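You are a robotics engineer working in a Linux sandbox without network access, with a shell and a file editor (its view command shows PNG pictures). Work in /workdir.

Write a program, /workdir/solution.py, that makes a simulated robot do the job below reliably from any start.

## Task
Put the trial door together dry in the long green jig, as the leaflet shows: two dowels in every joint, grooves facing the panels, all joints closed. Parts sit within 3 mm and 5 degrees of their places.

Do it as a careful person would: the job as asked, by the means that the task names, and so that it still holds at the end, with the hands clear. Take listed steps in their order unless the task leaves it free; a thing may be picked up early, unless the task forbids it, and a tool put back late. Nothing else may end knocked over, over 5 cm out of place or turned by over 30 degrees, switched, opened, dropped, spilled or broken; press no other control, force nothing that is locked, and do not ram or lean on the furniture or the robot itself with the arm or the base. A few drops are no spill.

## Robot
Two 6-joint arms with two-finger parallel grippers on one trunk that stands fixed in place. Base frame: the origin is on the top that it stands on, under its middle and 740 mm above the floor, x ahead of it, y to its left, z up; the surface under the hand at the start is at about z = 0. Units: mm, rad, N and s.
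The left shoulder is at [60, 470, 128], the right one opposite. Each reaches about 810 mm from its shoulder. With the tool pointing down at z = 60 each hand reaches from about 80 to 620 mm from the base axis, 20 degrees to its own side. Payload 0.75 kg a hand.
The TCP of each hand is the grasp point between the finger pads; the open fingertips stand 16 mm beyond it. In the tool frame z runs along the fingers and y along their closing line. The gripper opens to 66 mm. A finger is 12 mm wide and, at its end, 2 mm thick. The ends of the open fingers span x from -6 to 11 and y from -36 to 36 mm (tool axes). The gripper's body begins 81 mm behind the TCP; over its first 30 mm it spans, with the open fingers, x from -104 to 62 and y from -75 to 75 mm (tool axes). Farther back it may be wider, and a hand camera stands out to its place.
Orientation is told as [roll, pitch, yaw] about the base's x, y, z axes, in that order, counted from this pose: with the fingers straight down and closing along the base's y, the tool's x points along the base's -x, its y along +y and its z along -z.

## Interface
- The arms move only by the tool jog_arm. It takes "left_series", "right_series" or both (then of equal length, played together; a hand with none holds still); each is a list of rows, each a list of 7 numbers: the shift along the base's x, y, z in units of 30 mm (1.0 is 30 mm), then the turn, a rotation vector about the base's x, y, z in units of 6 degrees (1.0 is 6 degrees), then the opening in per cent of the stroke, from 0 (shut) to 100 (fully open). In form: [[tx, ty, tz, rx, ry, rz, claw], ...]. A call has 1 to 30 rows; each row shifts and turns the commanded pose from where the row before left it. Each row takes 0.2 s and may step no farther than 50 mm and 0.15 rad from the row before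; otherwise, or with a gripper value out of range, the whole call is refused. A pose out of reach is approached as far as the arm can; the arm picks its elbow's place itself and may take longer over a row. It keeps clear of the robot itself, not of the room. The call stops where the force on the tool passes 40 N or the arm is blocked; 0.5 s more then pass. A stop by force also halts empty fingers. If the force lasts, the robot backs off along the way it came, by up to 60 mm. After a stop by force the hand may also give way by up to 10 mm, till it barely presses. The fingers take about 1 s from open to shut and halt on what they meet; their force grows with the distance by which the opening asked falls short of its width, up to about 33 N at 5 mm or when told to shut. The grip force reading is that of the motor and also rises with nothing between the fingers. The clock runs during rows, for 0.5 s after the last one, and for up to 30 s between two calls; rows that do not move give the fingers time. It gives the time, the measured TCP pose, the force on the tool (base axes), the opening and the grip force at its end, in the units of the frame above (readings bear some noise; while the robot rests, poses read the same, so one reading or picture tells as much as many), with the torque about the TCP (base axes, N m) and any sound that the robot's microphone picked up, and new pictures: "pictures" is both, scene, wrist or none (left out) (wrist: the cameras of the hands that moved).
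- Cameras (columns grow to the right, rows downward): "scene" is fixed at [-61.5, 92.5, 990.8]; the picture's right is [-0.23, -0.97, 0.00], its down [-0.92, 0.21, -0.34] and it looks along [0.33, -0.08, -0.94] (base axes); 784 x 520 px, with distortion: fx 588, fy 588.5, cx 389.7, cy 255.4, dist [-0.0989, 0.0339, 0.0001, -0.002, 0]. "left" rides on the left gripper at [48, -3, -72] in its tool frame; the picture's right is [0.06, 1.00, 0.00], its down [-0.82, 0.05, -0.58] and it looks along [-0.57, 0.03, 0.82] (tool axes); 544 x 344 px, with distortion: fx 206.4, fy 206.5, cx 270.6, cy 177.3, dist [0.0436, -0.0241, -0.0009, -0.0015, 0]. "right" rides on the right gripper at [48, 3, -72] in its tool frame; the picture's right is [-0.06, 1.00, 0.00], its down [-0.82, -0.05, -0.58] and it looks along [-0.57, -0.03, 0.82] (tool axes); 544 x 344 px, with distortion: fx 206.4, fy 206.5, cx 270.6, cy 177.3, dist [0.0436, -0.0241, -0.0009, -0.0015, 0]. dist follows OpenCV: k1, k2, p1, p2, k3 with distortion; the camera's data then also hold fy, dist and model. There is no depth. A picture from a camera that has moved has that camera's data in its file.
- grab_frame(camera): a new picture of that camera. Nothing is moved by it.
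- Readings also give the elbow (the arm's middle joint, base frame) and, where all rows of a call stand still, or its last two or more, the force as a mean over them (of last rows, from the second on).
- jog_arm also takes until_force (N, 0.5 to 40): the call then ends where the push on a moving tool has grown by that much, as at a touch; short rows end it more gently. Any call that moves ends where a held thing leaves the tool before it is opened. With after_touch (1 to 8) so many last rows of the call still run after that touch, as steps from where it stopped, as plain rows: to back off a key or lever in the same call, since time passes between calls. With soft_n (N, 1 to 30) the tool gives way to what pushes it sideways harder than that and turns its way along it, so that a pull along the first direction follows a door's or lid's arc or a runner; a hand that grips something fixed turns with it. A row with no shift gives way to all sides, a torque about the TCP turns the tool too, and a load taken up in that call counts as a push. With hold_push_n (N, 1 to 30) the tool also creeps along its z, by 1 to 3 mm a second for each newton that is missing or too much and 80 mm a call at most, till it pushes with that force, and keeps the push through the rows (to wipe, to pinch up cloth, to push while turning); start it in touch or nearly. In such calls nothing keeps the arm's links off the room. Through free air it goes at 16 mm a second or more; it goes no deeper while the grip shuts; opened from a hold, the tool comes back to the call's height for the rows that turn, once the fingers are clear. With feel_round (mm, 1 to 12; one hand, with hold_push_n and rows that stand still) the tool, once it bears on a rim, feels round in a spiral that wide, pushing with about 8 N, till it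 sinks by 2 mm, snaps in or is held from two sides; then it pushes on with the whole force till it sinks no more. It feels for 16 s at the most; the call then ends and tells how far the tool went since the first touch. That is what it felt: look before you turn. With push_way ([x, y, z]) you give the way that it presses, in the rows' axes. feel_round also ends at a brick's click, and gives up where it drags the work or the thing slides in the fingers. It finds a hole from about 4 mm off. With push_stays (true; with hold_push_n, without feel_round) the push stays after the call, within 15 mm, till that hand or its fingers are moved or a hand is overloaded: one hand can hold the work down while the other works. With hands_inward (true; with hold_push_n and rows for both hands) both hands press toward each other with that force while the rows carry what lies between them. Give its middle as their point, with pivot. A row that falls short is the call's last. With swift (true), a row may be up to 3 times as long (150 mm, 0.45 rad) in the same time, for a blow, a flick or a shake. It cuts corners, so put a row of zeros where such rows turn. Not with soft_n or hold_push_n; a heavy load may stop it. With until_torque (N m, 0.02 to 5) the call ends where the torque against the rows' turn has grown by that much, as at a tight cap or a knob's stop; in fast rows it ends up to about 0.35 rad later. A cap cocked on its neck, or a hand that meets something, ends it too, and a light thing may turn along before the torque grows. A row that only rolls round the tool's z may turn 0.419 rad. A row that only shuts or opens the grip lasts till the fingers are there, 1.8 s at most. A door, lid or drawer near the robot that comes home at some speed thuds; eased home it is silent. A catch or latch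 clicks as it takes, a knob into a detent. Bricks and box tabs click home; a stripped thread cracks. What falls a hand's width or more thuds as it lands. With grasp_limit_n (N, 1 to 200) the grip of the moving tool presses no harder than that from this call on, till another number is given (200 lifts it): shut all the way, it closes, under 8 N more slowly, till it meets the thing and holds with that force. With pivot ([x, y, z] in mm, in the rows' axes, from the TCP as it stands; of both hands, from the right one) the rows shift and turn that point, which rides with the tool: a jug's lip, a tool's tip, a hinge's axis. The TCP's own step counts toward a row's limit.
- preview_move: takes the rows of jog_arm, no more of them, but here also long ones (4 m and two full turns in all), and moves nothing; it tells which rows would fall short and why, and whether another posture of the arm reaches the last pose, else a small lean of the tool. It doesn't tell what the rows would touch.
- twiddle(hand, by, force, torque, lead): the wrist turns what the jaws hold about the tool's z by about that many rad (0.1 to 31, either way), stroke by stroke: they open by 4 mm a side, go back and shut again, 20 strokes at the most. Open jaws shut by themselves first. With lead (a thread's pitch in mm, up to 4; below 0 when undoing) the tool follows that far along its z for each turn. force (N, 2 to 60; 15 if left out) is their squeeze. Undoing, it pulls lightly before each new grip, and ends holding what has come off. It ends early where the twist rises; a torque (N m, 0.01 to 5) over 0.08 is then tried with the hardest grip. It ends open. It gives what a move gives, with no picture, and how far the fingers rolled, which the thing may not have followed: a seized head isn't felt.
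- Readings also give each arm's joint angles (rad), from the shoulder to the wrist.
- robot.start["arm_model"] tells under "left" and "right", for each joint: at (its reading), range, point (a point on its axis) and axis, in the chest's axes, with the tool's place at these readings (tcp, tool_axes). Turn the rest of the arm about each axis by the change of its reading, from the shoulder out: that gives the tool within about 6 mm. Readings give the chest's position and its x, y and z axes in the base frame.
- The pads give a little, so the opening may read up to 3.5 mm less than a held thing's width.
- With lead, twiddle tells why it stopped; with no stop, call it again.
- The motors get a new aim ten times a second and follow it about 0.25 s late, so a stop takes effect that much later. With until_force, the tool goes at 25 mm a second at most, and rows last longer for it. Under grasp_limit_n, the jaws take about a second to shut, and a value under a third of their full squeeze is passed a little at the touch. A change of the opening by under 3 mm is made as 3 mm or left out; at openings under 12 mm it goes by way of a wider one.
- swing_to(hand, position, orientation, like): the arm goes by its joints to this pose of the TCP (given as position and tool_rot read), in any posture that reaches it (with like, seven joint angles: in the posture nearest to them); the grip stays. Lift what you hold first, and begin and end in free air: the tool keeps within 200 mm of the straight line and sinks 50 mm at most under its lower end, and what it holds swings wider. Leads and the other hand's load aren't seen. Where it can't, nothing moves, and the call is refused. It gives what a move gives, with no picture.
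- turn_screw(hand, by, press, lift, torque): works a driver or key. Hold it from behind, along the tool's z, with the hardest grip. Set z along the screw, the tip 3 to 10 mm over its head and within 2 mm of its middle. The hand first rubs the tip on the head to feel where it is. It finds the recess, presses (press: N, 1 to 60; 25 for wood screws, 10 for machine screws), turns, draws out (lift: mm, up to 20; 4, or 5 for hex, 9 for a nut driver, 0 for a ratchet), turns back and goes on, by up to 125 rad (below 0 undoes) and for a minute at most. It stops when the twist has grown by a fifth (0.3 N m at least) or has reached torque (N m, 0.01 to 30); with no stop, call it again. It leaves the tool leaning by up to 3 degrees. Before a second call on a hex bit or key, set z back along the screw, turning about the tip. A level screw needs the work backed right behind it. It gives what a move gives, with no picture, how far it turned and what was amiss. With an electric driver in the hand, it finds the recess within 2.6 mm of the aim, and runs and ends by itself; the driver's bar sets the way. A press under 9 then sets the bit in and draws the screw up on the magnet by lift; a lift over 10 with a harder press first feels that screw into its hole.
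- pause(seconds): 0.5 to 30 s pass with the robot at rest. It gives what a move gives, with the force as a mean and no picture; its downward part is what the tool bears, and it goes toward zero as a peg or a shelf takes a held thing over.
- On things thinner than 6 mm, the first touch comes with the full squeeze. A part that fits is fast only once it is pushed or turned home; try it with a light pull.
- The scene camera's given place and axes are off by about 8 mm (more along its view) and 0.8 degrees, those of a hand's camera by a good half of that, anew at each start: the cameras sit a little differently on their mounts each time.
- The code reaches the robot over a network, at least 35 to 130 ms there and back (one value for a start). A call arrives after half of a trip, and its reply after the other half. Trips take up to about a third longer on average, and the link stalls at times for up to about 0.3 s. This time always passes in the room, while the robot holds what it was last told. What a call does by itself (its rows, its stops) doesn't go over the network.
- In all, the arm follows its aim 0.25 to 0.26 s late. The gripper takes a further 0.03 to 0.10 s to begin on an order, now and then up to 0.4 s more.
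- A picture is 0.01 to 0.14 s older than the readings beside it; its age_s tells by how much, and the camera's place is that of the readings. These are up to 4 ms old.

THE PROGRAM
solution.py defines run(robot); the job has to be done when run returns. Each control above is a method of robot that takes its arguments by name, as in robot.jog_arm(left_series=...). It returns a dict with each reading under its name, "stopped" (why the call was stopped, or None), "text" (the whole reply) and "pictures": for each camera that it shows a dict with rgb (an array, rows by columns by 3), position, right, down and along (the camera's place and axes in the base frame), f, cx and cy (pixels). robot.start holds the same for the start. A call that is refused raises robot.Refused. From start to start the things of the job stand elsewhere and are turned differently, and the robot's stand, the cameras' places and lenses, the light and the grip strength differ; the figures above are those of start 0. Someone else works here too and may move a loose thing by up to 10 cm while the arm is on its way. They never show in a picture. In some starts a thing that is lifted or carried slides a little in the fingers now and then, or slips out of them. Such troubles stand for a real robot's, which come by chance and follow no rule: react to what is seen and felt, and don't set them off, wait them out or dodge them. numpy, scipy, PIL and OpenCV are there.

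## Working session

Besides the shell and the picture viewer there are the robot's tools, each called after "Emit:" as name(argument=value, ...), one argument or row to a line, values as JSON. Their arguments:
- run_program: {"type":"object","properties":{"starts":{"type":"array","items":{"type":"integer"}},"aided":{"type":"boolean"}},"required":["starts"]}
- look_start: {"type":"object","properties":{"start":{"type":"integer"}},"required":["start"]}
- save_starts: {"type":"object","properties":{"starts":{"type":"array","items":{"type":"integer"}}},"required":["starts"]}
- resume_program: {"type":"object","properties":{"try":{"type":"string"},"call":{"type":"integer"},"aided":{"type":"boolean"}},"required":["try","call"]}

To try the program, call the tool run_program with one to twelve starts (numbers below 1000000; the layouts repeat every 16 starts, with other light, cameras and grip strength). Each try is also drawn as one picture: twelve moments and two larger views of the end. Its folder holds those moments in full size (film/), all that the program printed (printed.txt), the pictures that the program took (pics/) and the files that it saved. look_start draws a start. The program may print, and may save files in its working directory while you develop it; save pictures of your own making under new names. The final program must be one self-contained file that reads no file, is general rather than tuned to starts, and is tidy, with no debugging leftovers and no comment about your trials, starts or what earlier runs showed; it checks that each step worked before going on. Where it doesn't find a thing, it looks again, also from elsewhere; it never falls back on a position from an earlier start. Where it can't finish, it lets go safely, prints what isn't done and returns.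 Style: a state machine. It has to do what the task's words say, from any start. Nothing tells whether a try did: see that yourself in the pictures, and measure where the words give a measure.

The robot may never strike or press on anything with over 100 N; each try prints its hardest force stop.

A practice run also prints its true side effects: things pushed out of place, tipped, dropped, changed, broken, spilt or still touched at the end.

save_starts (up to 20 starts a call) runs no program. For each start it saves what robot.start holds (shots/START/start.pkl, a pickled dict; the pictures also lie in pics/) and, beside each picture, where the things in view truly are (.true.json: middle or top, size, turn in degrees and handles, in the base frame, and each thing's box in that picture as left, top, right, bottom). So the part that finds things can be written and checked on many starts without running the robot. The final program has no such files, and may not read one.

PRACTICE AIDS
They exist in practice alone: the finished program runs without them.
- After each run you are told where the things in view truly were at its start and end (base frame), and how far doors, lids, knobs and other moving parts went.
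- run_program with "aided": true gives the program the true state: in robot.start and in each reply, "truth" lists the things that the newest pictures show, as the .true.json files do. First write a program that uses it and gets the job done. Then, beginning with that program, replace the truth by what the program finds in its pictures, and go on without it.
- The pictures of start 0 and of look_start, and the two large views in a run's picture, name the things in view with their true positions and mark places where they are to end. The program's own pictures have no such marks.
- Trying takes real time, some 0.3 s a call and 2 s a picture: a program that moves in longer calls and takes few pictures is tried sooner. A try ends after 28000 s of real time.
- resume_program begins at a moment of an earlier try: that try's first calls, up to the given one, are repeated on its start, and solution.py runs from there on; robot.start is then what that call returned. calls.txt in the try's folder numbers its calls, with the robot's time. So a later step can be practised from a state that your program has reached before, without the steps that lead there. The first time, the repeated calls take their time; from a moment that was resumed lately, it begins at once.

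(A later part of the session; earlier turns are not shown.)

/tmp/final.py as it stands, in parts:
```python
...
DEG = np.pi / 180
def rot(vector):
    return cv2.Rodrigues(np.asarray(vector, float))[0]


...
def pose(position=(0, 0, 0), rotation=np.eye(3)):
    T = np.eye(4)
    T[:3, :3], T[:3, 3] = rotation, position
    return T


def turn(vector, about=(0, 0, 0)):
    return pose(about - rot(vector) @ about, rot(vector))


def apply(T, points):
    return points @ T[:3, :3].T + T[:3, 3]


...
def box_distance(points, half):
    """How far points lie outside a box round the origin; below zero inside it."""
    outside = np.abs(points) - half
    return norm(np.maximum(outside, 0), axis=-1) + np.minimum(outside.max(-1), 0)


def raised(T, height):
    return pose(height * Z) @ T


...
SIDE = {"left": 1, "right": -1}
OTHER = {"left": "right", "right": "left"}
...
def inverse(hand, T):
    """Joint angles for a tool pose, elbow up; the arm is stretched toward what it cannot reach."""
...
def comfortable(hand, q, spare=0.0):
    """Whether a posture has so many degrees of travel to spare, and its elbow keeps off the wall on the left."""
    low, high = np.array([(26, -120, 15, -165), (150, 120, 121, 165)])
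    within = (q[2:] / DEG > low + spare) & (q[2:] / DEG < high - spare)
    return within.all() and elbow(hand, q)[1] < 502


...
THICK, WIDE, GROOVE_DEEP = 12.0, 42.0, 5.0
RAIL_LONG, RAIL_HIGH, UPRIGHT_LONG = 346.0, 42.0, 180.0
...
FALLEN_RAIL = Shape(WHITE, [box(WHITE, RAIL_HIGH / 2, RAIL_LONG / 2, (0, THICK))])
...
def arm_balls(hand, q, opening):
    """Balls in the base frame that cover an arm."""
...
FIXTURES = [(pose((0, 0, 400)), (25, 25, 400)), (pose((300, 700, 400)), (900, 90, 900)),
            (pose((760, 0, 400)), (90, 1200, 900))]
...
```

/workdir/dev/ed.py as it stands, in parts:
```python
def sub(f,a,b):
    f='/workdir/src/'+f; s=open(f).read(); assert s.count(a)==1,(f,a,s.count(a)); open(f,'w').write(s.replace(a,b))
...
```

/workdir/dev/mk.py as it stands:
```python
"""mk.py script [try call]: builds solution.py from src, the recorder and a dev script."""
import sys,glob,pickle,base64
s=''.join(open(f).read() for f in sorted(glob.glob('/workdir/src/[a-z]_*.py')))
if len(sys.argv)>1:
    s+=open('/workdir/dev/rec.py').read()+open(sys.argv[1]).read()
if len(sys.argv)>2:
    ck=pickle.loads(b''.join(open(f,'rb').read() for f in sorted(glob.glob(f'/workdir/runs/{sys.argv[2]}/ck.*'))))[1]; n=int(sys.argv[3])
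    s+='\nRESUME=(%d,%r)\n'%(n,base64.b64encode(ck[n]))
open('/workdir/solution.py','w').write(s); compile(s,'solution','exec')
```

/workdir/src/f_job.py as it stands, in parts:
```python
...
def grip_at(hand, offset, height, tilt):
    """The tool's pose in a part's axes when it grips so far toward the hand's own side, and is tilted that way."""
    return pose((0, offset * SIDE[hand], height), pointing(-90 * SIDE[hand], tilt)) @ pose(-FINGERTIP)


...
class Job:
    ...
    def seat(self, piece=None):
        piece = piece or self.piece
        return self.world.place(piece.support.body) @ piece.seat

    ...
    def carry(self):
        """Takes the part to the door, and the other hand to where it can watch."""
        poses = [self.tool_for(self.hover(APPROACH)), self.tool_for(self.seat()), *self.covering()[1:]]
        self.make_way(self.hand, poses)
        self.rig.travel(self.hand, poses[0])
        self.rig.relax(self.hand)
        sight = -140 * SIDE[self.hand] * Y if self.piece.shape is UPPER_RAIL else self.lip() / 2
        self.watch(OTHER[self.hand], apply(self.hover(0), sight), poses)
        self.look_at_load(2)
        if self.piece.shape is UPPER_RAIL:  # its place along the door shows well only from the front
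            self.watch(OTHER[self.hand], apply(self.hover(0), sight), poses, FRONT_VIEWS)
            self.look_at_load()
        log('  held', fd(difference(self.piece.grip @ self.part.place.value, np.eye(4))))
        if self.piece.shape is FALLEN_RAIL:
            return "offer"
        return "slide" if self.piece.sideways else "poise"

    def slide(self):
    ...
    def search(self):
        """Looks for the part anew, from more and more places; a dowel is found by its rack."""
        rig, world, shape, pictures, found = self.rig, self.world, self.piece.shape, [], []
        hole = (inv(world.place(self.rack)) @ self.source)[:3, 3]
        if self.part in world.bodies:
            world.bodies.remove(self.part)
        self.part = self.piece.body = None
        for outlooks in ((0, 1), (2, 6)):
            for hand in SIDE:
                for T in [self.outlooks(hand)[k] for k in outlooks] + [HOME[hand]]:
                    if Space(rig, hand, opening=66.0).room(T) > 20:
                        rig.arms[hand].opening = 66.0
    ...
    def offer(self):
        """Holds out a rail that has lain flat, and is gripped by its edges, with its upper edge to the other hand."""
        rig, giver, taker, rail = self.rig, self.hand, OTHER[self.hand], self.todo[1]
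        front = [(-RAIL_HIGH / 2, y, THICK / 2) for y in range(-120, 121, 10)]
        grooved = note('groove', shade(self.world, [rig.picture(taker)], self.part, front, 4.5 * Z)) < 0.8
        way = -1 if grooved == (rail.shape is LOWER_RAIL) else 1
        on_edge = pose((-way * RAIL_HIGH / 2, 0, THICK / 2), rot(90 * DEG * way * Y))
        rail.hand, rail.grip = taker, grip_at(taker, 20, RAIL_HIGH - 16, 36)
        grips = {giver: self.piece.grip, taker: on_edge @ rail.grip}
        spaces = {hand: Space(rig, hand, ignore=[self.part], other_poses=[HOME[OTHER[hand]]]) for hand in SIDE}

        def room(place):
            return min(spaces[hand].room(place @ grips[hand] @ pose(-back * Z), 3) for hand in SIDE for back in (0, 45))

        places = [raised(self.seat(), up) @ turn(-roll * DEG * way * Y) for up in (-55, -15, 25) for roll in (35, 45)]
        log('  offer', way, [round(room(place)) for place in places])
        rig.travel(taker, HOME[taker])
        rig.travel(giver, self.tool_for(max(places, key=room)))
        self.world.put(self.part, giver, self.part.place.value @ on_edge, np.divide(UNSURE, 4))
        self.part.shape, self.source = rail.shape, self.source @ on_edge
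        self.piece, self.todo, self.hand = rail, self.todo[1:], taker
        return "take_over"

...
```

```bash
cd /workdir; ls runs/065_start76; for s in 64 66 67 68 69 70 71 72 73 75 76 77; do echo "== $s"; dev/lr 065_start$s 32 400 130 | grep -E "TROUBLE|offer|groove|RESULT|fit.*( [6-9][0-9])$" | head -24; done
```

```text
calls.txt
ck.00
film
film.png
log.txt
pics
printed.txt
rec.00
solution.py
== 64
[44] TROUBLE hoist laid flat
[59] fit [ 12. 346. 42.] [361.7 233.7 10.1] [-0.37 -0.7 90.99] 68
[93] RESULT bottom rail [ 0.13 -0.22 -0.04 -0.03 0.04 0. ] 0.85 0.0
== 66
[45] TROUBLE hoist laid flat
[60] fit [ 12. 346. 42.] [461.7 18.2 0.6] [ 0.05 -0.01 5.36] 76
[94] RESULT bottom rail [0.11 0.03 0.65 0.03 0.04 0. ] 0.73 0.0
== 67
[32] fit [ 12. 42. 180.05] [406.1 338.7 4.7] [-0.2 0.17 0.44] 93
[32] fit [ 12. 42. 180.05] [255.1 337. 6. ] [ 0.09 -0.32 -179.21] 87
[32] fit [ 12. 42. 180.05] [330.2 337.8 5.7] [ 0.19 -0.27 -179.55] 86
[45] TROUBLE hoist laid flat
[60] fit [ 42. 346. 12.] [414.7 95.6 0.6] [ 0.2 -0.31 7.12] 96
[78] ## offer fallen rail t=225
[79] groove 1.0
[79] offer 1 [15, -10, 15, -10, 15, -10]
[86] offered 0.922077922077922
[116] RESULT bottom rail [ 0.03 0.01 -0.19 0.05 0. 0. ] 0.81 0.0
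== 68
[44] TROUBLE hoist laid flat
[59] fit [ 12. 346. 42.] [314.4 215.1 1.3] [-0.05 -0.07 86.22] 85
[93] RESULT bottom rail [-0.08 -0.02 -0.28 -0.13 -0.03 -0. ] 0.86 0.0
== 69
[45] TROUBLE hoist laid flat
[60] fit [ 12. 346. 42.] [457. 19.2 1.7] [ 0.01 -0.04 174.34] 90
[96] RESULT bottom rail [ 0.16 0.08 -0.11 -0.04 0.07 0. ] 0.73 0.0
== 70
[40] TROUBLE hoist a move was cut short
[62] RESULT bottom rail [-0.18 0.35 0.01 -0.1 -0.12 -0. ] 0.84 0.0
== 71
[47] TROUBLE hoist laid flat
[63] fit [ 42. 346. 12.] [431.1 52.5 3. ] [-0.2 -0.04 10.24] 95
[80] ## offer fallen rail t=229
[81] groove 0.50114566
[81] offer -1 [-40, -1000, -1000, -1000, -1000, -1000]
[89] offered 0.8238341968911918
[119] RESULT bottom rail [-0.11 0.34 0.09 -0.09 -0.05 -0. ] 0.77 0.0
== 72
[46] TROUBLE hoist laid flat
[62] fit [ 42. 346. 12.] [444.3 177.4 2.3] [-0.03 -1.63 24.74] 97
[80] ## offer fallen rail t=223
[81] groove 1.0
[81] offer 1 [16, -10, 16, -10, 16, -10]
[88] offered 0.9518072289156626
[122] RESULT bottom rail [-0.22 -0.07 -0.12 0.18 -0.08 -0. ] 0.82 0.0
== 73
[32] fit [ 12. 42. 180.05] [425.2 329.6 5.4] [-0.1 -0.17 -0.96] 92
[32] fit [ 12. 42. 180.05] [274.7 330.1 5.7] [ 0.17 0.13 179.74] 87
[32] fit [ 12. 42. 180.05] [349.2 328.8 6.2] [ 0.4 0.02 179.22] 85
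[45] TROUBLE hoist laid flat
[74] TROUBLE search the part cannot be found
[104] TROUBLE search the part cannot be found
[132] TROUBLE search the part cannot be found
[146] fit [ 42. 346. 12.] [390.3 253.5 13.5] [ 0.22 0.07 94.92] 88
[164] ## offer fallen rail t=570
[165] groove 0.99842614
[165] offer 1 [15, -9, 15, -9, 15, -9]
[172] offered 0.9632352941176471
[201] RESULT bottom rail [-0.01 0.36 -0.09 0.09 -0.02 0. ] 0.96 0.0
== 75
[45] TROUBLE hoist laid flat
[60] fit [ 42. 346. 12.] [155.6 40.6 -0. ] [-0.1 0.46 3.89] 92
[74] ## offer fallen rail t=203
[75] groove 0.99956626
[75] offer 1 [15, -10, 15, -10, 15, -10]
[82] offered 0.9135802469135802
[115] RESULT bottom rail [-0.18 0.59 0.27 -0.57 -0.1 0. ] 0.73 0.0
[115] TROUBLE check the part is not home
[152] RESULT bottom rail [ 0.12 0.41 -0.43 -0.15 0.02 0. ] 0.8 0.0
== 76
[32] fit [ 12. 42. 180.05] [419.9 385.4 6.5] [ 0.04 -0.26 -0.13] 90
[32] fit [ 12. 42. 180.05] [269.2 384.9 6.7] [ 0.07 0.21 -179.9 ] 87
[32] fit [ 12. 42. 180.05] [344.3 384.7 7.3] [ 0.03 -0.28 -0.58] 85
[42] TROUBLE hoist a move was cut short
[57] fit [ 12. 346. 42.] [370. 310.2 12.3] [ 0.06 0.71 89.99] 68
[59] TROUBLE reach the part is not where it was
[73] fit [ 42. 346. 12.] [387.8 304.5 6.3] [-0.05 0.13 89.86] 64
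[73] fit [ 12. 346. 42.] [369.6 309.8 13.1] [ 0.03 1.08 90.04] 61
[73] fit [ 12. 346. 42.] [369.7 309.9 12.8] [ 0.02 1.05 90.05] 61
[73] fit [ 12. 346. 42.] [370.1 310.1 12. ] [ 0.19 0.95 90.06] 60
[76] TROUBLE reach the part is not where it was
[91] fit [ 42. 346. 12.] [388.5 303.7 7.4] [-0.18 0.55 89.81] 63
[94] TROUBLE reach the part is not where it was
[109] fit [ 42. 346. 12.] [374.8 305. 3. ] [-0.34 0.46 89.76] 65
[112] TROUBLE reach the part is not where it was
[126] fit [ 42. 346. 12.] [369.1 305.9 4. ] [-0.39 0.39 89.73] 63
[129] TROUBLE reach the part is not where it was
[144] fit [ 42. 346. 12.] [389.5 303.9 7.2] [-0.19 0.38 89.84] 62
[147] TROUBLE reach the part is not where it was
[162] fit [ 42. 346. 12.] [374.8 305.5 1.4] [-0.24 0.36 89.83] 64
== 77
[44] TROUBLE hoist laid flat
[59] fit [ 12. 346. 42.] [388.4 246.9 6.6] [-0.03 0.07 89.96] 72
[92] RESULT bottom rail [ 0.07 0.07 -0.35 -0.11 0.02 -0. ] 0.9 0.0
```

View /workdir/runs/065_start76/film.png

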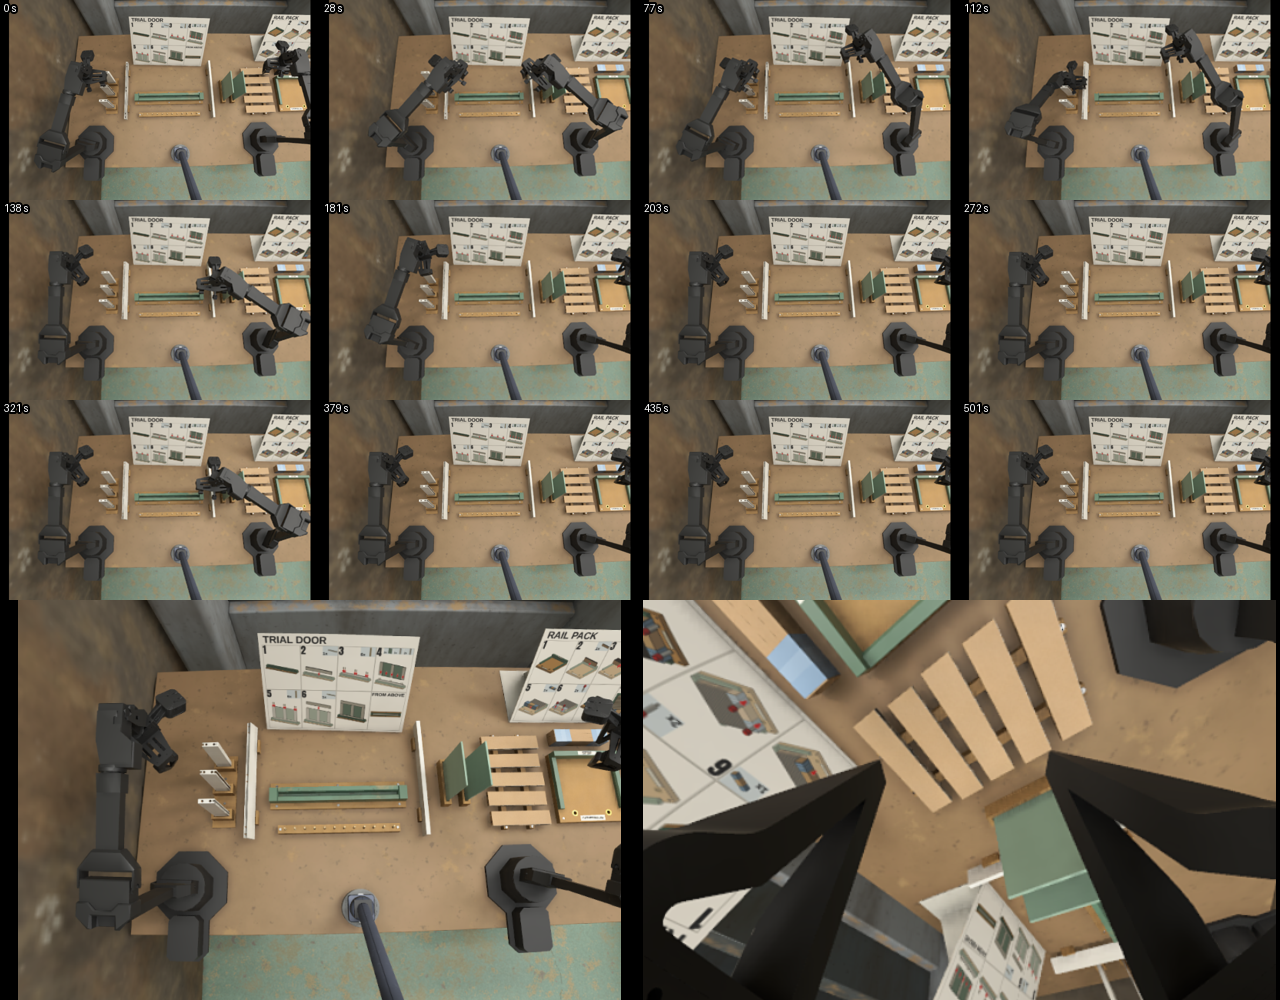

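```bash
cd /workdir && cat > /tmp/e.py <<'EOF'
exec(open('/workdir/dev/ed.py').read())
sub('f_job.py','''        rig, world, shape, pictures, found = self.rig, self.world, self.piece.shape, [], []
        hole =''','''        if self.piece.shape is FALLEN_RAIL:
            self.piece, self.todo = self.todo[1], self.todo[1:]
        rig, world, shape, pictures, found = self.rig, self.world, self.piece.shape, [], []
        hole =''')
sub('f_job.py','''        places = [raised(self.seat(), up) @ turn(-roll * DEG * way * Y) for up in (-55, -15, 25) for roll in (35, 45)]
''','''        places = [self.seat() @ pose((x, 0, z), rot(-roll * DEG * way * Y))
                  for x, z, roll in product((0, 20, 40), (-90, -55, -15, 25), (35, 45, 55))]
''')
EOF
python3 /tmp/e.py && cat > /tmp/meet2.py <<'EOF'
import glob
src=''.join(open(f).read() for f in sorted(glob.glob('/workdir/src/[a-z]_*.py')))
exec(src)
def room(hand,T,op):
    q=inverse(hand,T); b=arm_balls(hand,q,op)
    g=min((box_distance(apply(inv(F),b[:,:3]),np.array(h))-b[:,3]).min() for F,h in FIXTURES+[(pose((220,50,21)),(12,176,21))])
    return g if comfortable(hand,q,3) else -1000
for giver,way,tilt in product(('left',),(1,-1),(0,6,15,30)):
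    res=[]
    for x,z,roll in product((0,20,40),(-90,-55,-15,25),(35,45,55)):
        taker=OTHER[giver]
        place=pose((185+x,80*SIDE[giver],240+z))@turn(-roll*DEG*way*Y)
        T=place@grip_at(giver,0,3,tilt)
        on_edge = pose((-way * RAIL_HIGH / 2, 0, THICK / 2), rot(90 * DEG * way * Y))
        U=place@on_edge@grip_at(taker,20,RAIL_HIGH-16,36)
        res.append((round(min(room(giver,T,58),room(giver,T@pose(-45*Z),58),room(taker,U,28),room(taker,U@pose(-45*Z),28))),x,z,roll))
    print(giver,way,tilt,sorted(res)[::-1][:8])
EOF
python3 /tmp/meet2.py
```

```text
left 1 0 [(33, 40, 25, 35), (33, 40, -15, 35), (33, 40, -55, 35), (33, 40, -90, 35), (21, 20, 25, 35), (21, 20, -15, 35), (21, 20, -55, 35), (21, 20, -90, 35)]
left 1 6 [(51, 40, 25, 35), (51, 40, -15, 35), (51, 40, -55, 35), (51, 40, -90, 35), (31, 20, 25, 35), (31, 20, -15, 35), (31, 20, -55, 35), (31, 20, -90, 35)]
left 1 15 [(51, 40, 25, 35), (51, 40, -15, 35), (51, 40, -55, 35), (51, 40, -90, 35), (32, 20, 25, 35), (32, 20, -15, 35), (32, 20, -55, 35), (32, 20, -90, 35)]
left 1 30 [(70, 40, -90, 35), (64, 20, -90, 35), (60, 40, -55, 45), (60, 40, -55, 35), (60, 40, -90, 45), (58, 20, -55, 35), (50, 0, -55, 35), (50, 0, -90, 35)]
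left -1 0 [(12, 0, -90, 55), (4, 20, -90, 45), (0, 40, -90, 35), (-16, 0, -90, 45), (-20, 20, -55, 35), (-20, 20, -90, 35), (-40, 0, -55, 35), (-40, 0, -90, 35)]
left -1 6 [(52, 40, -90, 55), (32, 20, -90, 55), (24, 40, -55, 45), (24, 40, -90, 45), (12, 0, -55, 55), (12, 0, -90, 55), (4, 20, -55, 45), (4, 20, -90, 45)]
left -1 15 [(52, 40, -15, 55), (52, 40, -55, 55), (52, 40, -90, 55), (32, 20, -15, 55), (32, 20, -55, 55), (32, 20, -90, 55), (24, 40, -15, 45), (24, 40, -55, 45)]
left -1 30 [(52, 40, 25, 55), (52, 40, -15, 55), (52, 40, -55, 55), (52, 40, -90, 55), (32, 20, 25, 55), (32, 20, -15, 55), (32, 20, -55, 55), (32, 20, -90, 55)]
```

```bash
cd /workdir && cat runs/059_start72/printed.txt | tail -20 | cut -c1-1500; ls runs/059_start72 runs/059_start72/film runs/059_start72/pics | head -50; cat dev/rec.py dev/go.py
```

```text
The door is together.
state None top rail done 19
runs/059_start72:
calls.txt
ck.00
film
film.png
log.txt
pics
printed.txt
rec.00
rec.01
rec.02
solution.py

runs/059_start72/film:
00_0s.png
01_84s.png
02_166s.png
03_236s.png
04_380s.png
05_589s.png
06_908s.png
07_1168s.png
08_1442s.png
09_1688s.png
10_2079s.png
11_2492s.png

runs/059_start72/pics:
000_left.json
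000_left.png
000_right.json
000_right.png
000_scene.json
000_scene.png
005_scene.json
005_scene.png
006_left.json
006_left.png
007_right.json
007_right.png
010_left.json
010_left.png
011_right.json
011_right.png
013_left.json
013_left.png
014_right.json
014_right.png
017_left.json
017_left.png


import pickle, time, traceback, io, base64, zlib
np.set_printoptions(precision=2,suppress=True,linewidth=200)
_LOG=open('log.txt','w')
_REC=[]
_BASE=[0]
_T0=[0]; CAP=4800
def ncall(): return _BASE[0]+len(_REC)-1
def log(*a): print('[%d]'%ncall(),*a,file=_LOG,flush=True)
def fmt(T): return '%s %s'%(np.round(T[:3,3],1),np.round(Rotation.from_matrix(T[:3,:3]).as_euler('xyz',degrees=True),2))
def fd(d): return np.round(np.r_[d[:3],d[3:]/DEG],2)
def extra(t): return [l for l in t.split('\n') if not l.startswith(('left_','right_','chest','time_s')) and 'joints allow' not in l]
class Recorder:
    def __init__(s,robot): s._r=robot; s.start=robot.start; s.Refused=robot.Refused; _REC.append(('start',{},robot.start))
    def __getattr__(s,n):
        def f(**k):
            if len(_REC)<3: _T0[0]=time.time()
            if time.time()-_T0[0]>CAP: raise SystemError('real time is up')
            r=getattr(s._r,n)(**k); _REC.append((n,k,r))
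            if r.get('stopped'): log('STOP',r['stopped'][:150])
            return r
        return f
class _P(pickle.Pickler):
    def persistent_id(s,o):
        if isinstance(o,Recorder): return 'ROBOT'
        if isinstance(o,Shape) or (isinstance(o,type) and o.__module__==Shape.__module__):
            return next(k for k,v in globals().items() if v is o)
def dumps(o):
    b=io.BytesIO(); _P(b).dump(o); return zlib.compress(b.getvalue(),1)
_CK={}
def save(o,name=''):
    _CK[ncall()]=dumps(o); log('CHECKPOINT',name)
def resume(robot):
    class U(pickle.Unpickler):
        def persistent_load(s,k): return robot if k=='ROBOT' else globals()[k]
    _BASE[0]=RESUME[0]
    j=U(io.BytesIO(zlib.decompress(base64.b64decode(RESUME[1])))).load(); j.__dict__.setdefault('hoisted',dict(HOME)); j.watched={}
    for p in j.todo+j.done: p.__dict__.setdefault('sideways',0)
    return j
def _pack():
    out=[]
    for n,k,r in _REC:
        r=dict(r); r['pictures']={c:dict(p,rgb=cv2.imencode('.png',np.ascontiguousarray(p['rgb']))[1]) for c,p in (r.get('pictures') or {}).items()}
        out.append((n,k,r))
    for name,o in (('rec',out),('ck',(_BASE[0],_CK))):
        b=pickle.dumps(o)
        for i in range(0,len(b),30000000): open('%s.%02d'%(name,i//30000000),'wb').write(b[i:i+30000000])
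def recorded(main):
    def run(robot):
        t0=time.time()
        try: main(Recorder(robot))
        except Exception: log(traceback.format_exc()); print(traceback.format_exc()[-300:])
        log('real',time.time()-t0); _pack()
    return run
PEEK=False
def peek(job):
    if PEEK and job.piece.support.shape is not LOWER_RAIL or job.piece.shape is UPPER_RAIL:
        for h in (OTHER[job.hand],job.hand): job.rig.robot.grab_frame(camera=h)
        save(job)
def note(label,value):
    log(label,value); return value
def wider(body,caution,r):
    if r[0]<r[1]-1e-6: log('    wider',body.shape.size[1],round(np.exp((r[1]-r[0])/caution)),round(r[1],2))
    return r
Body.share=1.0
@recorded
def run(robot):
    if 'RESUME' in globals():
        job=resume(robot)
        if 'time_s' in robot.start: job.rig.take(robot.start)
    else: job=Job(robot)
    try: job.run()
    finally:
        print('state',job.state,job.piece and job.piece.name,'done',len(job.done))
```

```bash
cd /workdir && python3 dev/fin.py /tmp/final.py && python3 dev/mk.py dev/go.py && rm -rf /tmp/src_066 && cp -r src /tmp/src_066; df -h /workdir | tail -1
```

```text
undefined: set()
unused: set()
attributes never read: set()
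2057 lines 106623 bytes
/dev/vda        252G   17G   65G  21% /
```

Emit:
run_program(
  starts=[84,85,86,88,89,90,91,92,93,94,95,96],
)

```text
start 84: the program ran to its end; ended at 2329 s after 946 calls; force stops 0; side effects: none; picture: runs/066_start84/film.png
truly, at the start (base frame, mm): 
truly, at the end (base frame, mm): white door stile middle [320.0, -1.0, 33.0], turned 90.0 degrees; white door stile middle [320.0, 0.0, 255.0], turned -90.0 degrees; white end rail middle [320.0, 151.0, 144.0], turned -90.0 degrees; white middle rail middle [320.0, -1.0, 144.0], turned 91.0 degrees; white end rail middle [321.0, -153.0, 144.0], turned 90.0 degrees; green door panel middle [320.0, 76.0, 144.0], turned 90.0 degrees; green door panel middle [320.0, -76.0, 144.0], turned 90.0 degrees; bored rail middle [355.0, -534.0, 26.0], turned -90.0 degrees; bored rail middle [296.0, -531.0, 26.0], turned -90.0 degrees; bored rail middle [414.0, -529.0, 26.0], turned -89.0 degrees; bored rail middle [237.0, -534.0, 26.0], turned -90.0 degrees; bored rail middle [473.0, -535.0, 26.0], turned -89.0 degrees; blue-taped backing block middle [492.0, -770.0, 21.0], turned 90.0 degrees; leaflet middle [649.0, -770.0, 133.0], turned -90.0 degrees
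The door is together.
state None top rail done 19

start 85: the program ran to its end; ended at 2651 s after 1101 calls; force stops 0; side effects: none; picture: runs/066_start85/film.png
truly, at the start (base frame, mm): 
truly, at the end (base frame, mm): white door stile middle [320.0, 51.0, 33.0], turned 90.0 degrees; white door stile middle [321.0, 52.0, 255.0], turned -90.0 degrees; white end rail middle [321.0, 203.0, 144.0], turned -90.0 degrees; white middle rail middle [321.0, 52.0, 144.0], turned 91.0 degrees; white end rail middle [321.0, -100.0, 144.0], turned 91.0 degrees; green door panel middle [320.0, 127.0, 144.0], turned 90.0 degrees; green door panel middle [321.0, -24.0, 144.0], turned -90.0 degrees; bored rail middle [355.0, -484.0, 26.0], turned -90.0 degrees; bored rail middle [296.0, -481.0, 26.0], turned -90.0 degrees; bored rail middle [414.0, -479.0, 26.0], turned -89.0 degrees; bored rail middle [237.0, -484.0, 26.0], turned -90.0 degrees; bored rail middle [473.0, -485.0, 26.0], turned -89.0 degrees; blue-taped backing block middle [492.0, -720.0, 21.0], turned 90.0 degrees; leaflet middle [649.0, -720.0, 133.0], turned -90.0 degrees
The door is together.
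state None top rail done 19

start 86: the program ran to its end; ended at 2484 s after 1023 calls; force stops 0; side effects: none; picture: runs/066_start86/film.png
truly, at the start (base frame, mm): 
truly, at the end (base frame, mm): white door stile middle [320.0, 50.0, 33.0], turned -90.0 degrees; white door stile middle [320.0, 50.0, 255.0], turned -90.0 degrees; white end rail middle [320.0, 202.0, 144.0], turned -90.0 degrees; white middle rail middle [320.0, 50.0, 144.0], turned 91.0 degrees; white end rail middle [321.0, -102.0, 144.0], turned 90.0 degrees; green door panel middle [320.0, 127.0, 144.0], turned 90.0 degrees; green door panel middle [320.0, -25.0, 144.0], turned -90.0 degrees; bored rail middle [355.0, -484.0, 26.0], turned -90.0 degrees; bored rail middle [296.0, -481.0, 26.0], turned -90.0 degrees; bored rail middle [414.0, -479.0, 26.0], turned -89.0 degrees; bored rail middle [237.0, -484.0, 26.0], turned -90.0 degrees; bored rail middle [473.0, -485.0, 26.0], turned -89.0 degrees; blue-taped backing block middle [492.0, -720.0, 21.0], turned 90.0 degrees; leaflet middle [649.0, -720.0, 133.0], turned -90.0 degrees
The door is together.
state None top rail done 19

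start 88: the program ran to its end; ended at 680 s after 274 calls; force stops 0; side effects: none; picture: runs/066_start88/film.png
truly, at the start (base frame, mm): 
truly, at the end (base frame, mm): 
Not done: dowel under the left stile, dowel under the left stile, dowel under the muntin, dowel under the muntin, dowel under the right stile, dowel under the right stile, left stile, left panel, muntin, right panel, right stile, dowel in the left stile, dowel in the left stile, dowel in the muntin, dowel in the muntin, dowel in the right stile, dowel in the right stile, top rail (the part cannot be found)
state None dowel under the left stile done 1

start 89: the program ran to its end; ended at 2447 s after 989 calls; force stops 0; side effects: none; picture: runs/066_start89/film.png
truly, at the start (base frame, mm): 
truly, at the end (base frame, mm): white door stile middle [320.0, 1.0, 33.0], turned -90.0 degrees; white door stile middle [321.0, 2.0, 255.0], turned -90.0 degrees; white end rail middle [321.0, 153.0, 144.0], turned -90.0 degrees; white middle rail middle [321.0, 2.0, 144.0], turned 90.0 degrees; white end rail middle [321.0, -150.0, 144.0], turned 91.0 degrees; green door panel middle [321.0, 78.0, 144.0], turned 90.0 degrees; green door panel middle [320.0, -74.0, 144.0], turned 90.0 degrees; bored rail middle [355.0, -534.0, 26.0], turned -90.0 degrees; bored rail middle [296.0, -531.0, 26.0], turned -90.0 degrees; bored rail middle [414.0, -529.0, 26.0], turned -89.0 degrees; bored rail middle [237.0, -534.0, 26.0], turned -90.0 degrees; bored rail middle [473.0, -535.0, 26.0], turned -89.0 degrees; blue-taped backing block middle [492.0, -770.0, 21.0], turned 90.0 degrees; leaflet middle [649.0, -770.0, 133.0], turned -90.0 degrees
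The door is together.
state None top rail done 19

start 90: the program ran to its end; ended at 2336 s after 972 calls; force stops 0; side effects: none; picture: runs/066_start90/film.png
truly, at the start (base frame, mm): 
truly, at the end (base frame, mm): white door stile middle [320.0, 0.0, 33.0], turned -90.0 degrees; white door stile middle [320.0, 1.0, 255.0], turned -90.0 degrees; white end rail middle [320.0, 153.0, 144.0], turned -90.0 degrees; white middle rail middle [320.0, 1.0, 144.0], turned 91.0 degrees; white end rail middle [320.0, -151.0, 144.0], turned 90.0 degrees; green door panel middle [320.0, 76.0, 144.0], turned 90.0 degrees; green door panel middle [320.0, -75.0, 144.0], turned 90.0 degrees; bored rail middle [355.0, -534.0, 26.0], turned -90.0 degrees; bored rail middle [296.0, -531.0, 26.0], turned -90.0 degrees; bored rail middle [414.0, -529.0, 26.0], turned -89.0 degrees; bored rail middle [237.0, -534.0, 26.0], turned -90.0 degrees; bored rail middle [473.0, -535.0, 26.0], turned -89.0 degrees; blue-taped backing block middle [492.0, -770.0, 21.0], turned 90.0 degrees; leaflet middle [649.0, -770.0, 133.0], turned -90.0 degrees
The door is together.
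state None top rail done 19

start 91: the program ran to its end; ended at 2493 s after 1004 calls; force stops 0; side effects: none; picture: runs/066_start91/film.png
truly, at the start (base frame, mm): 
truly, at the end (base frame, mm): white door stile middle [320.0, 51.0, 33.0], turned -90.0 degrees; white door stile middle [321.0, 51.0, 255.0], turned -90.0 degrees; white end rail middle [320.0, 203.0, 144.0], turned -90.0 degrees; white middle rail middle [321.0, 52.0, 144.0], turned 90.0 degrees; white end rail middle [321.0, -101.0, 144.0], turned 90.0 degrees; green door panel middle [321.0, 128.0, 144.0], turned 90.0 degrees; green door panel middle [321.0, -25.0, 144.0], turned -90.0 degrees; bored rail middle [355.0, -484.0, 26.0], turned -90.0 degrees; bored rail middle [296.0, -481.0, 26.0], turned -90.0 degrees; bored rail middle [414.0, -479.0, 26.0], turned -89.0 degrees; bored rail middle [237.0, -484.0, 26.0], turned -90.0 degrees; bored rail middle [473.0, -485.0, 26.0], turned -89.0 degrees; blue-taped backing block middle [492.0, -720.0, 21.0], turned 90.0 degrees; leaflet middle [649.0, -720.0, 133.0], turned -90.0 degrees
The door is together.
state None top rail done 19

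start 92: the program ran to its end; ended at 2345 s after 933 calls; force stops 0; side effects: none; picture: runs/066_start92/film.png
truly, at the start (base frame, mm): 
truly, at the end (base frame, mm): white door stile middle [320.0, 50.0, 33.0], turned -90.0 degrees; white door stile middle [320.0, 50.0, 255.0], turned -90.0 degrees; white end rail middle [320.0, 202.0, 144.0], turned -90.0 degrees; white middle rail middle [320.0, 50.0, 144.0], turned 90.0 degrees; white end rail middle [320.0, -102.0, 144.0], turned 90.0 degrees; green door panel middle [320.0, 126.0, 144.0], turned 90.0 degrees; green door panel middle [320.0, -26.0, 144.0], turned -90.0 degrees; bored rail middle [355.0, -484.0, 26.0], turned -90.0 degrees; bored rail middle [296.0, -481.0, 26.0], turned -90.0 degrees; bored rail middle [414.0, -479.0, 26.0], turned -89.0 degrees; bored rail middle [237.0, -484.0, 26.0], turned -90.0 degrees; bored rail middle [473.0, -485.0, 26.0], turned -89.0 degrees; blue-taped backing block middle [492.0, -720.0, 21.0], turned 90.0 degrees; leaflet middle [649.0, -720.0, 133.0], turned -90.0 degrees
The door is together.
state None top rail done 19

start 93: the program ran to its end; ended at 2286 s after 969 calls; force stops 0; side effects: none; picture: runs/066_start93/film.png
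truly, at the start (base frame, mm): 
truly, at the end (base frame, mm): white door stile middle [320.0, 0.0, 33.0], turned -90.0 degrees; white door stile middle [321.0, 0.0, 255.0], turned -90.0 degrees; white end rail middle [321.0, 152.0, 144.0], turned -91.0 degrees; white middle rail middle [321.0, 0.0, 144.0], turned 90.0 degrees; white end rail middle [321.0, -152.0, 144.0], turned 90.0 degrees; green door panel middle [321.0, 77.0, 144.0], turned 90.0 degrees; green door panel middle [321.0, -76.0, 144.0], turned 90.0 degrees; bored rail middle [355.0, -534.0, 26.0], turned -90.0 degrees; bored rail middle [296.0, -531.0, 26.0], turned -90.0 degrees; bored rail middle [414.0, -529.0, 26.0], turned -89.0 degrees; bored rail middle [237.0, -534.0, 26.0], turned -90.0 degrees; bored rail middle [473.0, -535.0, 26.0], turned -89.0 degrees; blue-taped backing block middle [492.0, -770.0, 21.0], turned 90.0 degrees; leaflet middle [649.0, -770.0, 133.0], turned -90.0 degrees
The door is together.
state None top rail done 19

start 94: the program ran to its end; ended at 2462 s after 987 calls; force stops 0; side effects: none; picture: runs/066_start94/film.png
truly, at the start (base frame, mm): 
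truly, at the end (base frame, mm): white door stile middle [320.0, 51.0, 33.0], turned 90.0 degrees; white door stile middle [321.0, 52.0, 255.0], turned -90.0 degrees; white end rail middle [320.0, 203.0, 144.0], turned -90.0 degrees; white middle rail middle [320.0, 52.0, 144.0], turned 90.0 degrees; white end rail middle [321.0, -100.0, 144.0], turned 92.0 degrees; green door panel middle [320.0, 128.0, 144.0], turned 90.0 degrees; green door panel middle [321.0, -24.0, 144.0], turned -90.0 degrees; bored rail middle [355.0, -484.0, 26.0], turned -90.0 degrees; bored rail middle [296.0, -481.0, 26.0], turned -90.0 degrees; bored rail middle [414.0, -479.0, 26.0], turned -89.0 degrees; bored rail middle [237.0, -484.0, 26.0], turned -90.0 degrees; bored rail middle [473.0, -485.0, 26.0], turned -89.0 degrees; blue-taped backing block middle [492.0, -720.0, 21.0], turned 90.0 degrees; leaflet middle [649.0, -720.0, 133.0], turned -90.0 degrees
The door is together.
state None top rail done 19

start 95: the program ran to its end; ended at 2481 s after 1026 calls; force stops 0; side effects: none; picture: runs/066_start95/film.png
truly, at the start (base frame, mm): 
truly, at the end (base frame, mm): white door stile middle [320.0, 0.0, 33.0], turned -90.0 degrees; white door stile middle [321.0, 0.0, 255.0], turned -90.0 degrees; white end rail middle [320.0, 152.0, 144.0], turned -90.0 degrees; white middle rail middle [320.0, 0.0, 144.0], turned 90.0 degrees; white end rail middle [321.0, -152.0, 144.0], turned 90.0 degrees; green door panel middle [320.0, 75.0, 144.0], turned 90.0 degrees; green door panel middle [321.0, -76.0, 144.0], turned 90.0 degrees; bored rail middle [355.0, -534.0, 26.0], turned -90.0 degrees; bored rail middle [296.0, -531.0, 26.0],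 turned -90.0 degrees; bored rail middle [414.0, -529.0, 26.0], turned -89.0 degrees; bored rail middle [237.0, -534.0, 26.0], turned -90.0 degrees; bored rail middle [473.0, -535.0, 26.0], turned -89.0 degrees; blue-taped backing block middle [492.0, -770.0, 21.0], turned 90.0 degrees; leaflet middle [649.0, -770.0, 133.0], turned -90.0 degrees
The door is together.
state None top rail done 19

start 96: the program ran to its end; ended at 2295 s after 971 calls; force stops 0; side effects: none; picture: runs/066_start96/film.png
truly, at the start (base frame, mm): 
truly, at the end (base frame, mm): 
Not done: dowel in the right stile, dowel in the right stile, top rail (the part is not home)
state None dowel in the right stile done 16
```

```bash
cd /workdir; dev/lr 066_start88 0 300 170 | grep -v "fit \[" | head -120
```

```text
[0] ## survey None t=0
[28] calibrated 0.62
[28] calibrated 0.6
[28] rack 0.45517241379310347
[28] scene 0.7222981742666782
[32] bores [0.35 0.99] ends [[0.56, 1.0], [0.32, 1.0], [0.5, 0.25]]
[32] jig [323.5 49.4 0.6] [-0.1 0.19 -0.22] [array([ 1.45, 0.47, -0.54, -3.45, -0.91, -2.56]), array([ 0.53, -0.14, -0.23, -1.73, -0.69, -1.48])]
[32] [ 24. 351. 42.3] [-98.9 29. -20.4] [-0.02 0.01 0.08]
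[ 12. 346. 42.] [ 97.8 118.9 3.9] [-0.14 -3.14 24.41]
[ 12. 346. 42.] [ 46.1 -248.1 6.2] [-0.17 -0.16 90.03]
[ 5. 118. 189.] [ 30.6 -317.6 5.3] [-0.15 1.2 90.07]
[ 5. 118. 189.] [ 31.6 -375.4 6.6] [-0.45 -0.72 89.89]
[ 12. 42. 180.05] [-55.3 335.1 5.6] [ 0.17 -0.03 -179.87]
[ 12. 42. 180.05] [ 95.6 335.6 5.1] [-0.13 -0.09 -0.3 ]
[ 12. 42. 180.05] [ 20.1 334.9 6. ] [ 0.19 0.02 179.73]
[32] ## choose None t=84
[32] grip left 13 0 0 4.4 71
[32] ## reach bottom rail t=84
[36] look [0.72 0. ]
[36] look part 0.88
[36] ## grasp bottom rail t=111
[40] width 11.2 32.8
[40] ## hoist bottom rail t=119
[43] look [0.82 0. ]
[43] look load 0.66
[43] held 70 [-0.02 0.32 -0.94 -0.05 -0. 0.01]
[43] ## carry bottom rail t=123
[45] watch right 180 45 72 12
[50] look [0.89 0. ]
[50] look load 0.7
[50] held [ 0.07 0.25 -1.14 -0.03 -0.08 -0.01]
[50] ## poise bottom rail t=143
[51] nudge [-0.41 0.27 0.49 0.19 0.34 -0.03]
[53] look [0.92 0. ]
[53] look load 0.68
[53] align [-0.35 -0.06 0.11 0.11 0.42 -0.07]
[53] ## lower bottom rail t=146
[54] lower [-0.26 0.7 20.43 0.47 0.57 0.06] [-3.08 5.21 -0.08]
[55] lower () [-0.62 0.96 13.91 0.97 0.82 -0.05] [-1.31 0.38 1.87]
[55] ## push bottom rail t=151
[56] pushed [-0.56 1.18 4.31 0.55 0.38 -0.03] [-0.35 0.89 4.31] [ 0.12 -2.4 -1.48]
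[57] pushed [-0.62 1.4 0.06 0.52 0.29 0.03] [-0.47 1.12 0.05] [-1.79 2.26 7.8 ]
[58] pushed [-0.28 0.58 0.08 0.16 0.14 -0.03] [-0.21 0.5 0.08] [-4.46 5.28 7.86]
[61] look [0.9 0. ]
[61] look load 0.64
[61] seen [-0.18 0.92 0.08 -0.13 0.04 0.09]
[61] ## release bottom rail t=171
[63] ## check bottom rail t=175
[65] look [0.92 0. 0.74]
[65] look door 0.74
[65] RESULT bottom rail [-0.02 0.61 -0.05 -0.19 -0.02 0. ] 0.74 0.0
[65] ## choose bottom rail t=175
[65] grip left 11 0 0 9.0 102
[65] ## reach dowel under the left stile t=175
[67] look [0.74 0. ]
[67] look part 0.0
[67] ## grasp dowel under the left stile t=181
[71] width 21.8 33.4
[71] TROUBLE grasp the fingers did not close on the part
[71] ## let_go dowel under the left stile t=192
[73] ## search dowel under the left stile t=196
[102] TROUBLE search the part cannot be found
[102] ## search dowel under the left stile t=264
[129] TROUBLE search the part cannot be found
[129] ## search dowel under the left stile t=331
[158] TROUBLE search the part cannot be found
[158] ## search dowel under the left stile t=400
[187] TROUBLE search the part cannot be found
[187] ## search dowel under the left stile t=470
[214] TROUBLE search the part cannot be found
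[214] ## search dowel under the left stile t=538
[243] TROUBLE search the part cannot be found
[243] ## search dowel under the left stile t=607
[272] TROUBLE search the part cannot be found
[272] ## give_up dowel under the left stile t=677
[272] ## withdraw dowel under the left stile t=677
[272] ## retire dowel under the left stile t=677
[274] ## report dowel under the left stile t=680
[274] real 810.7328567504883
```

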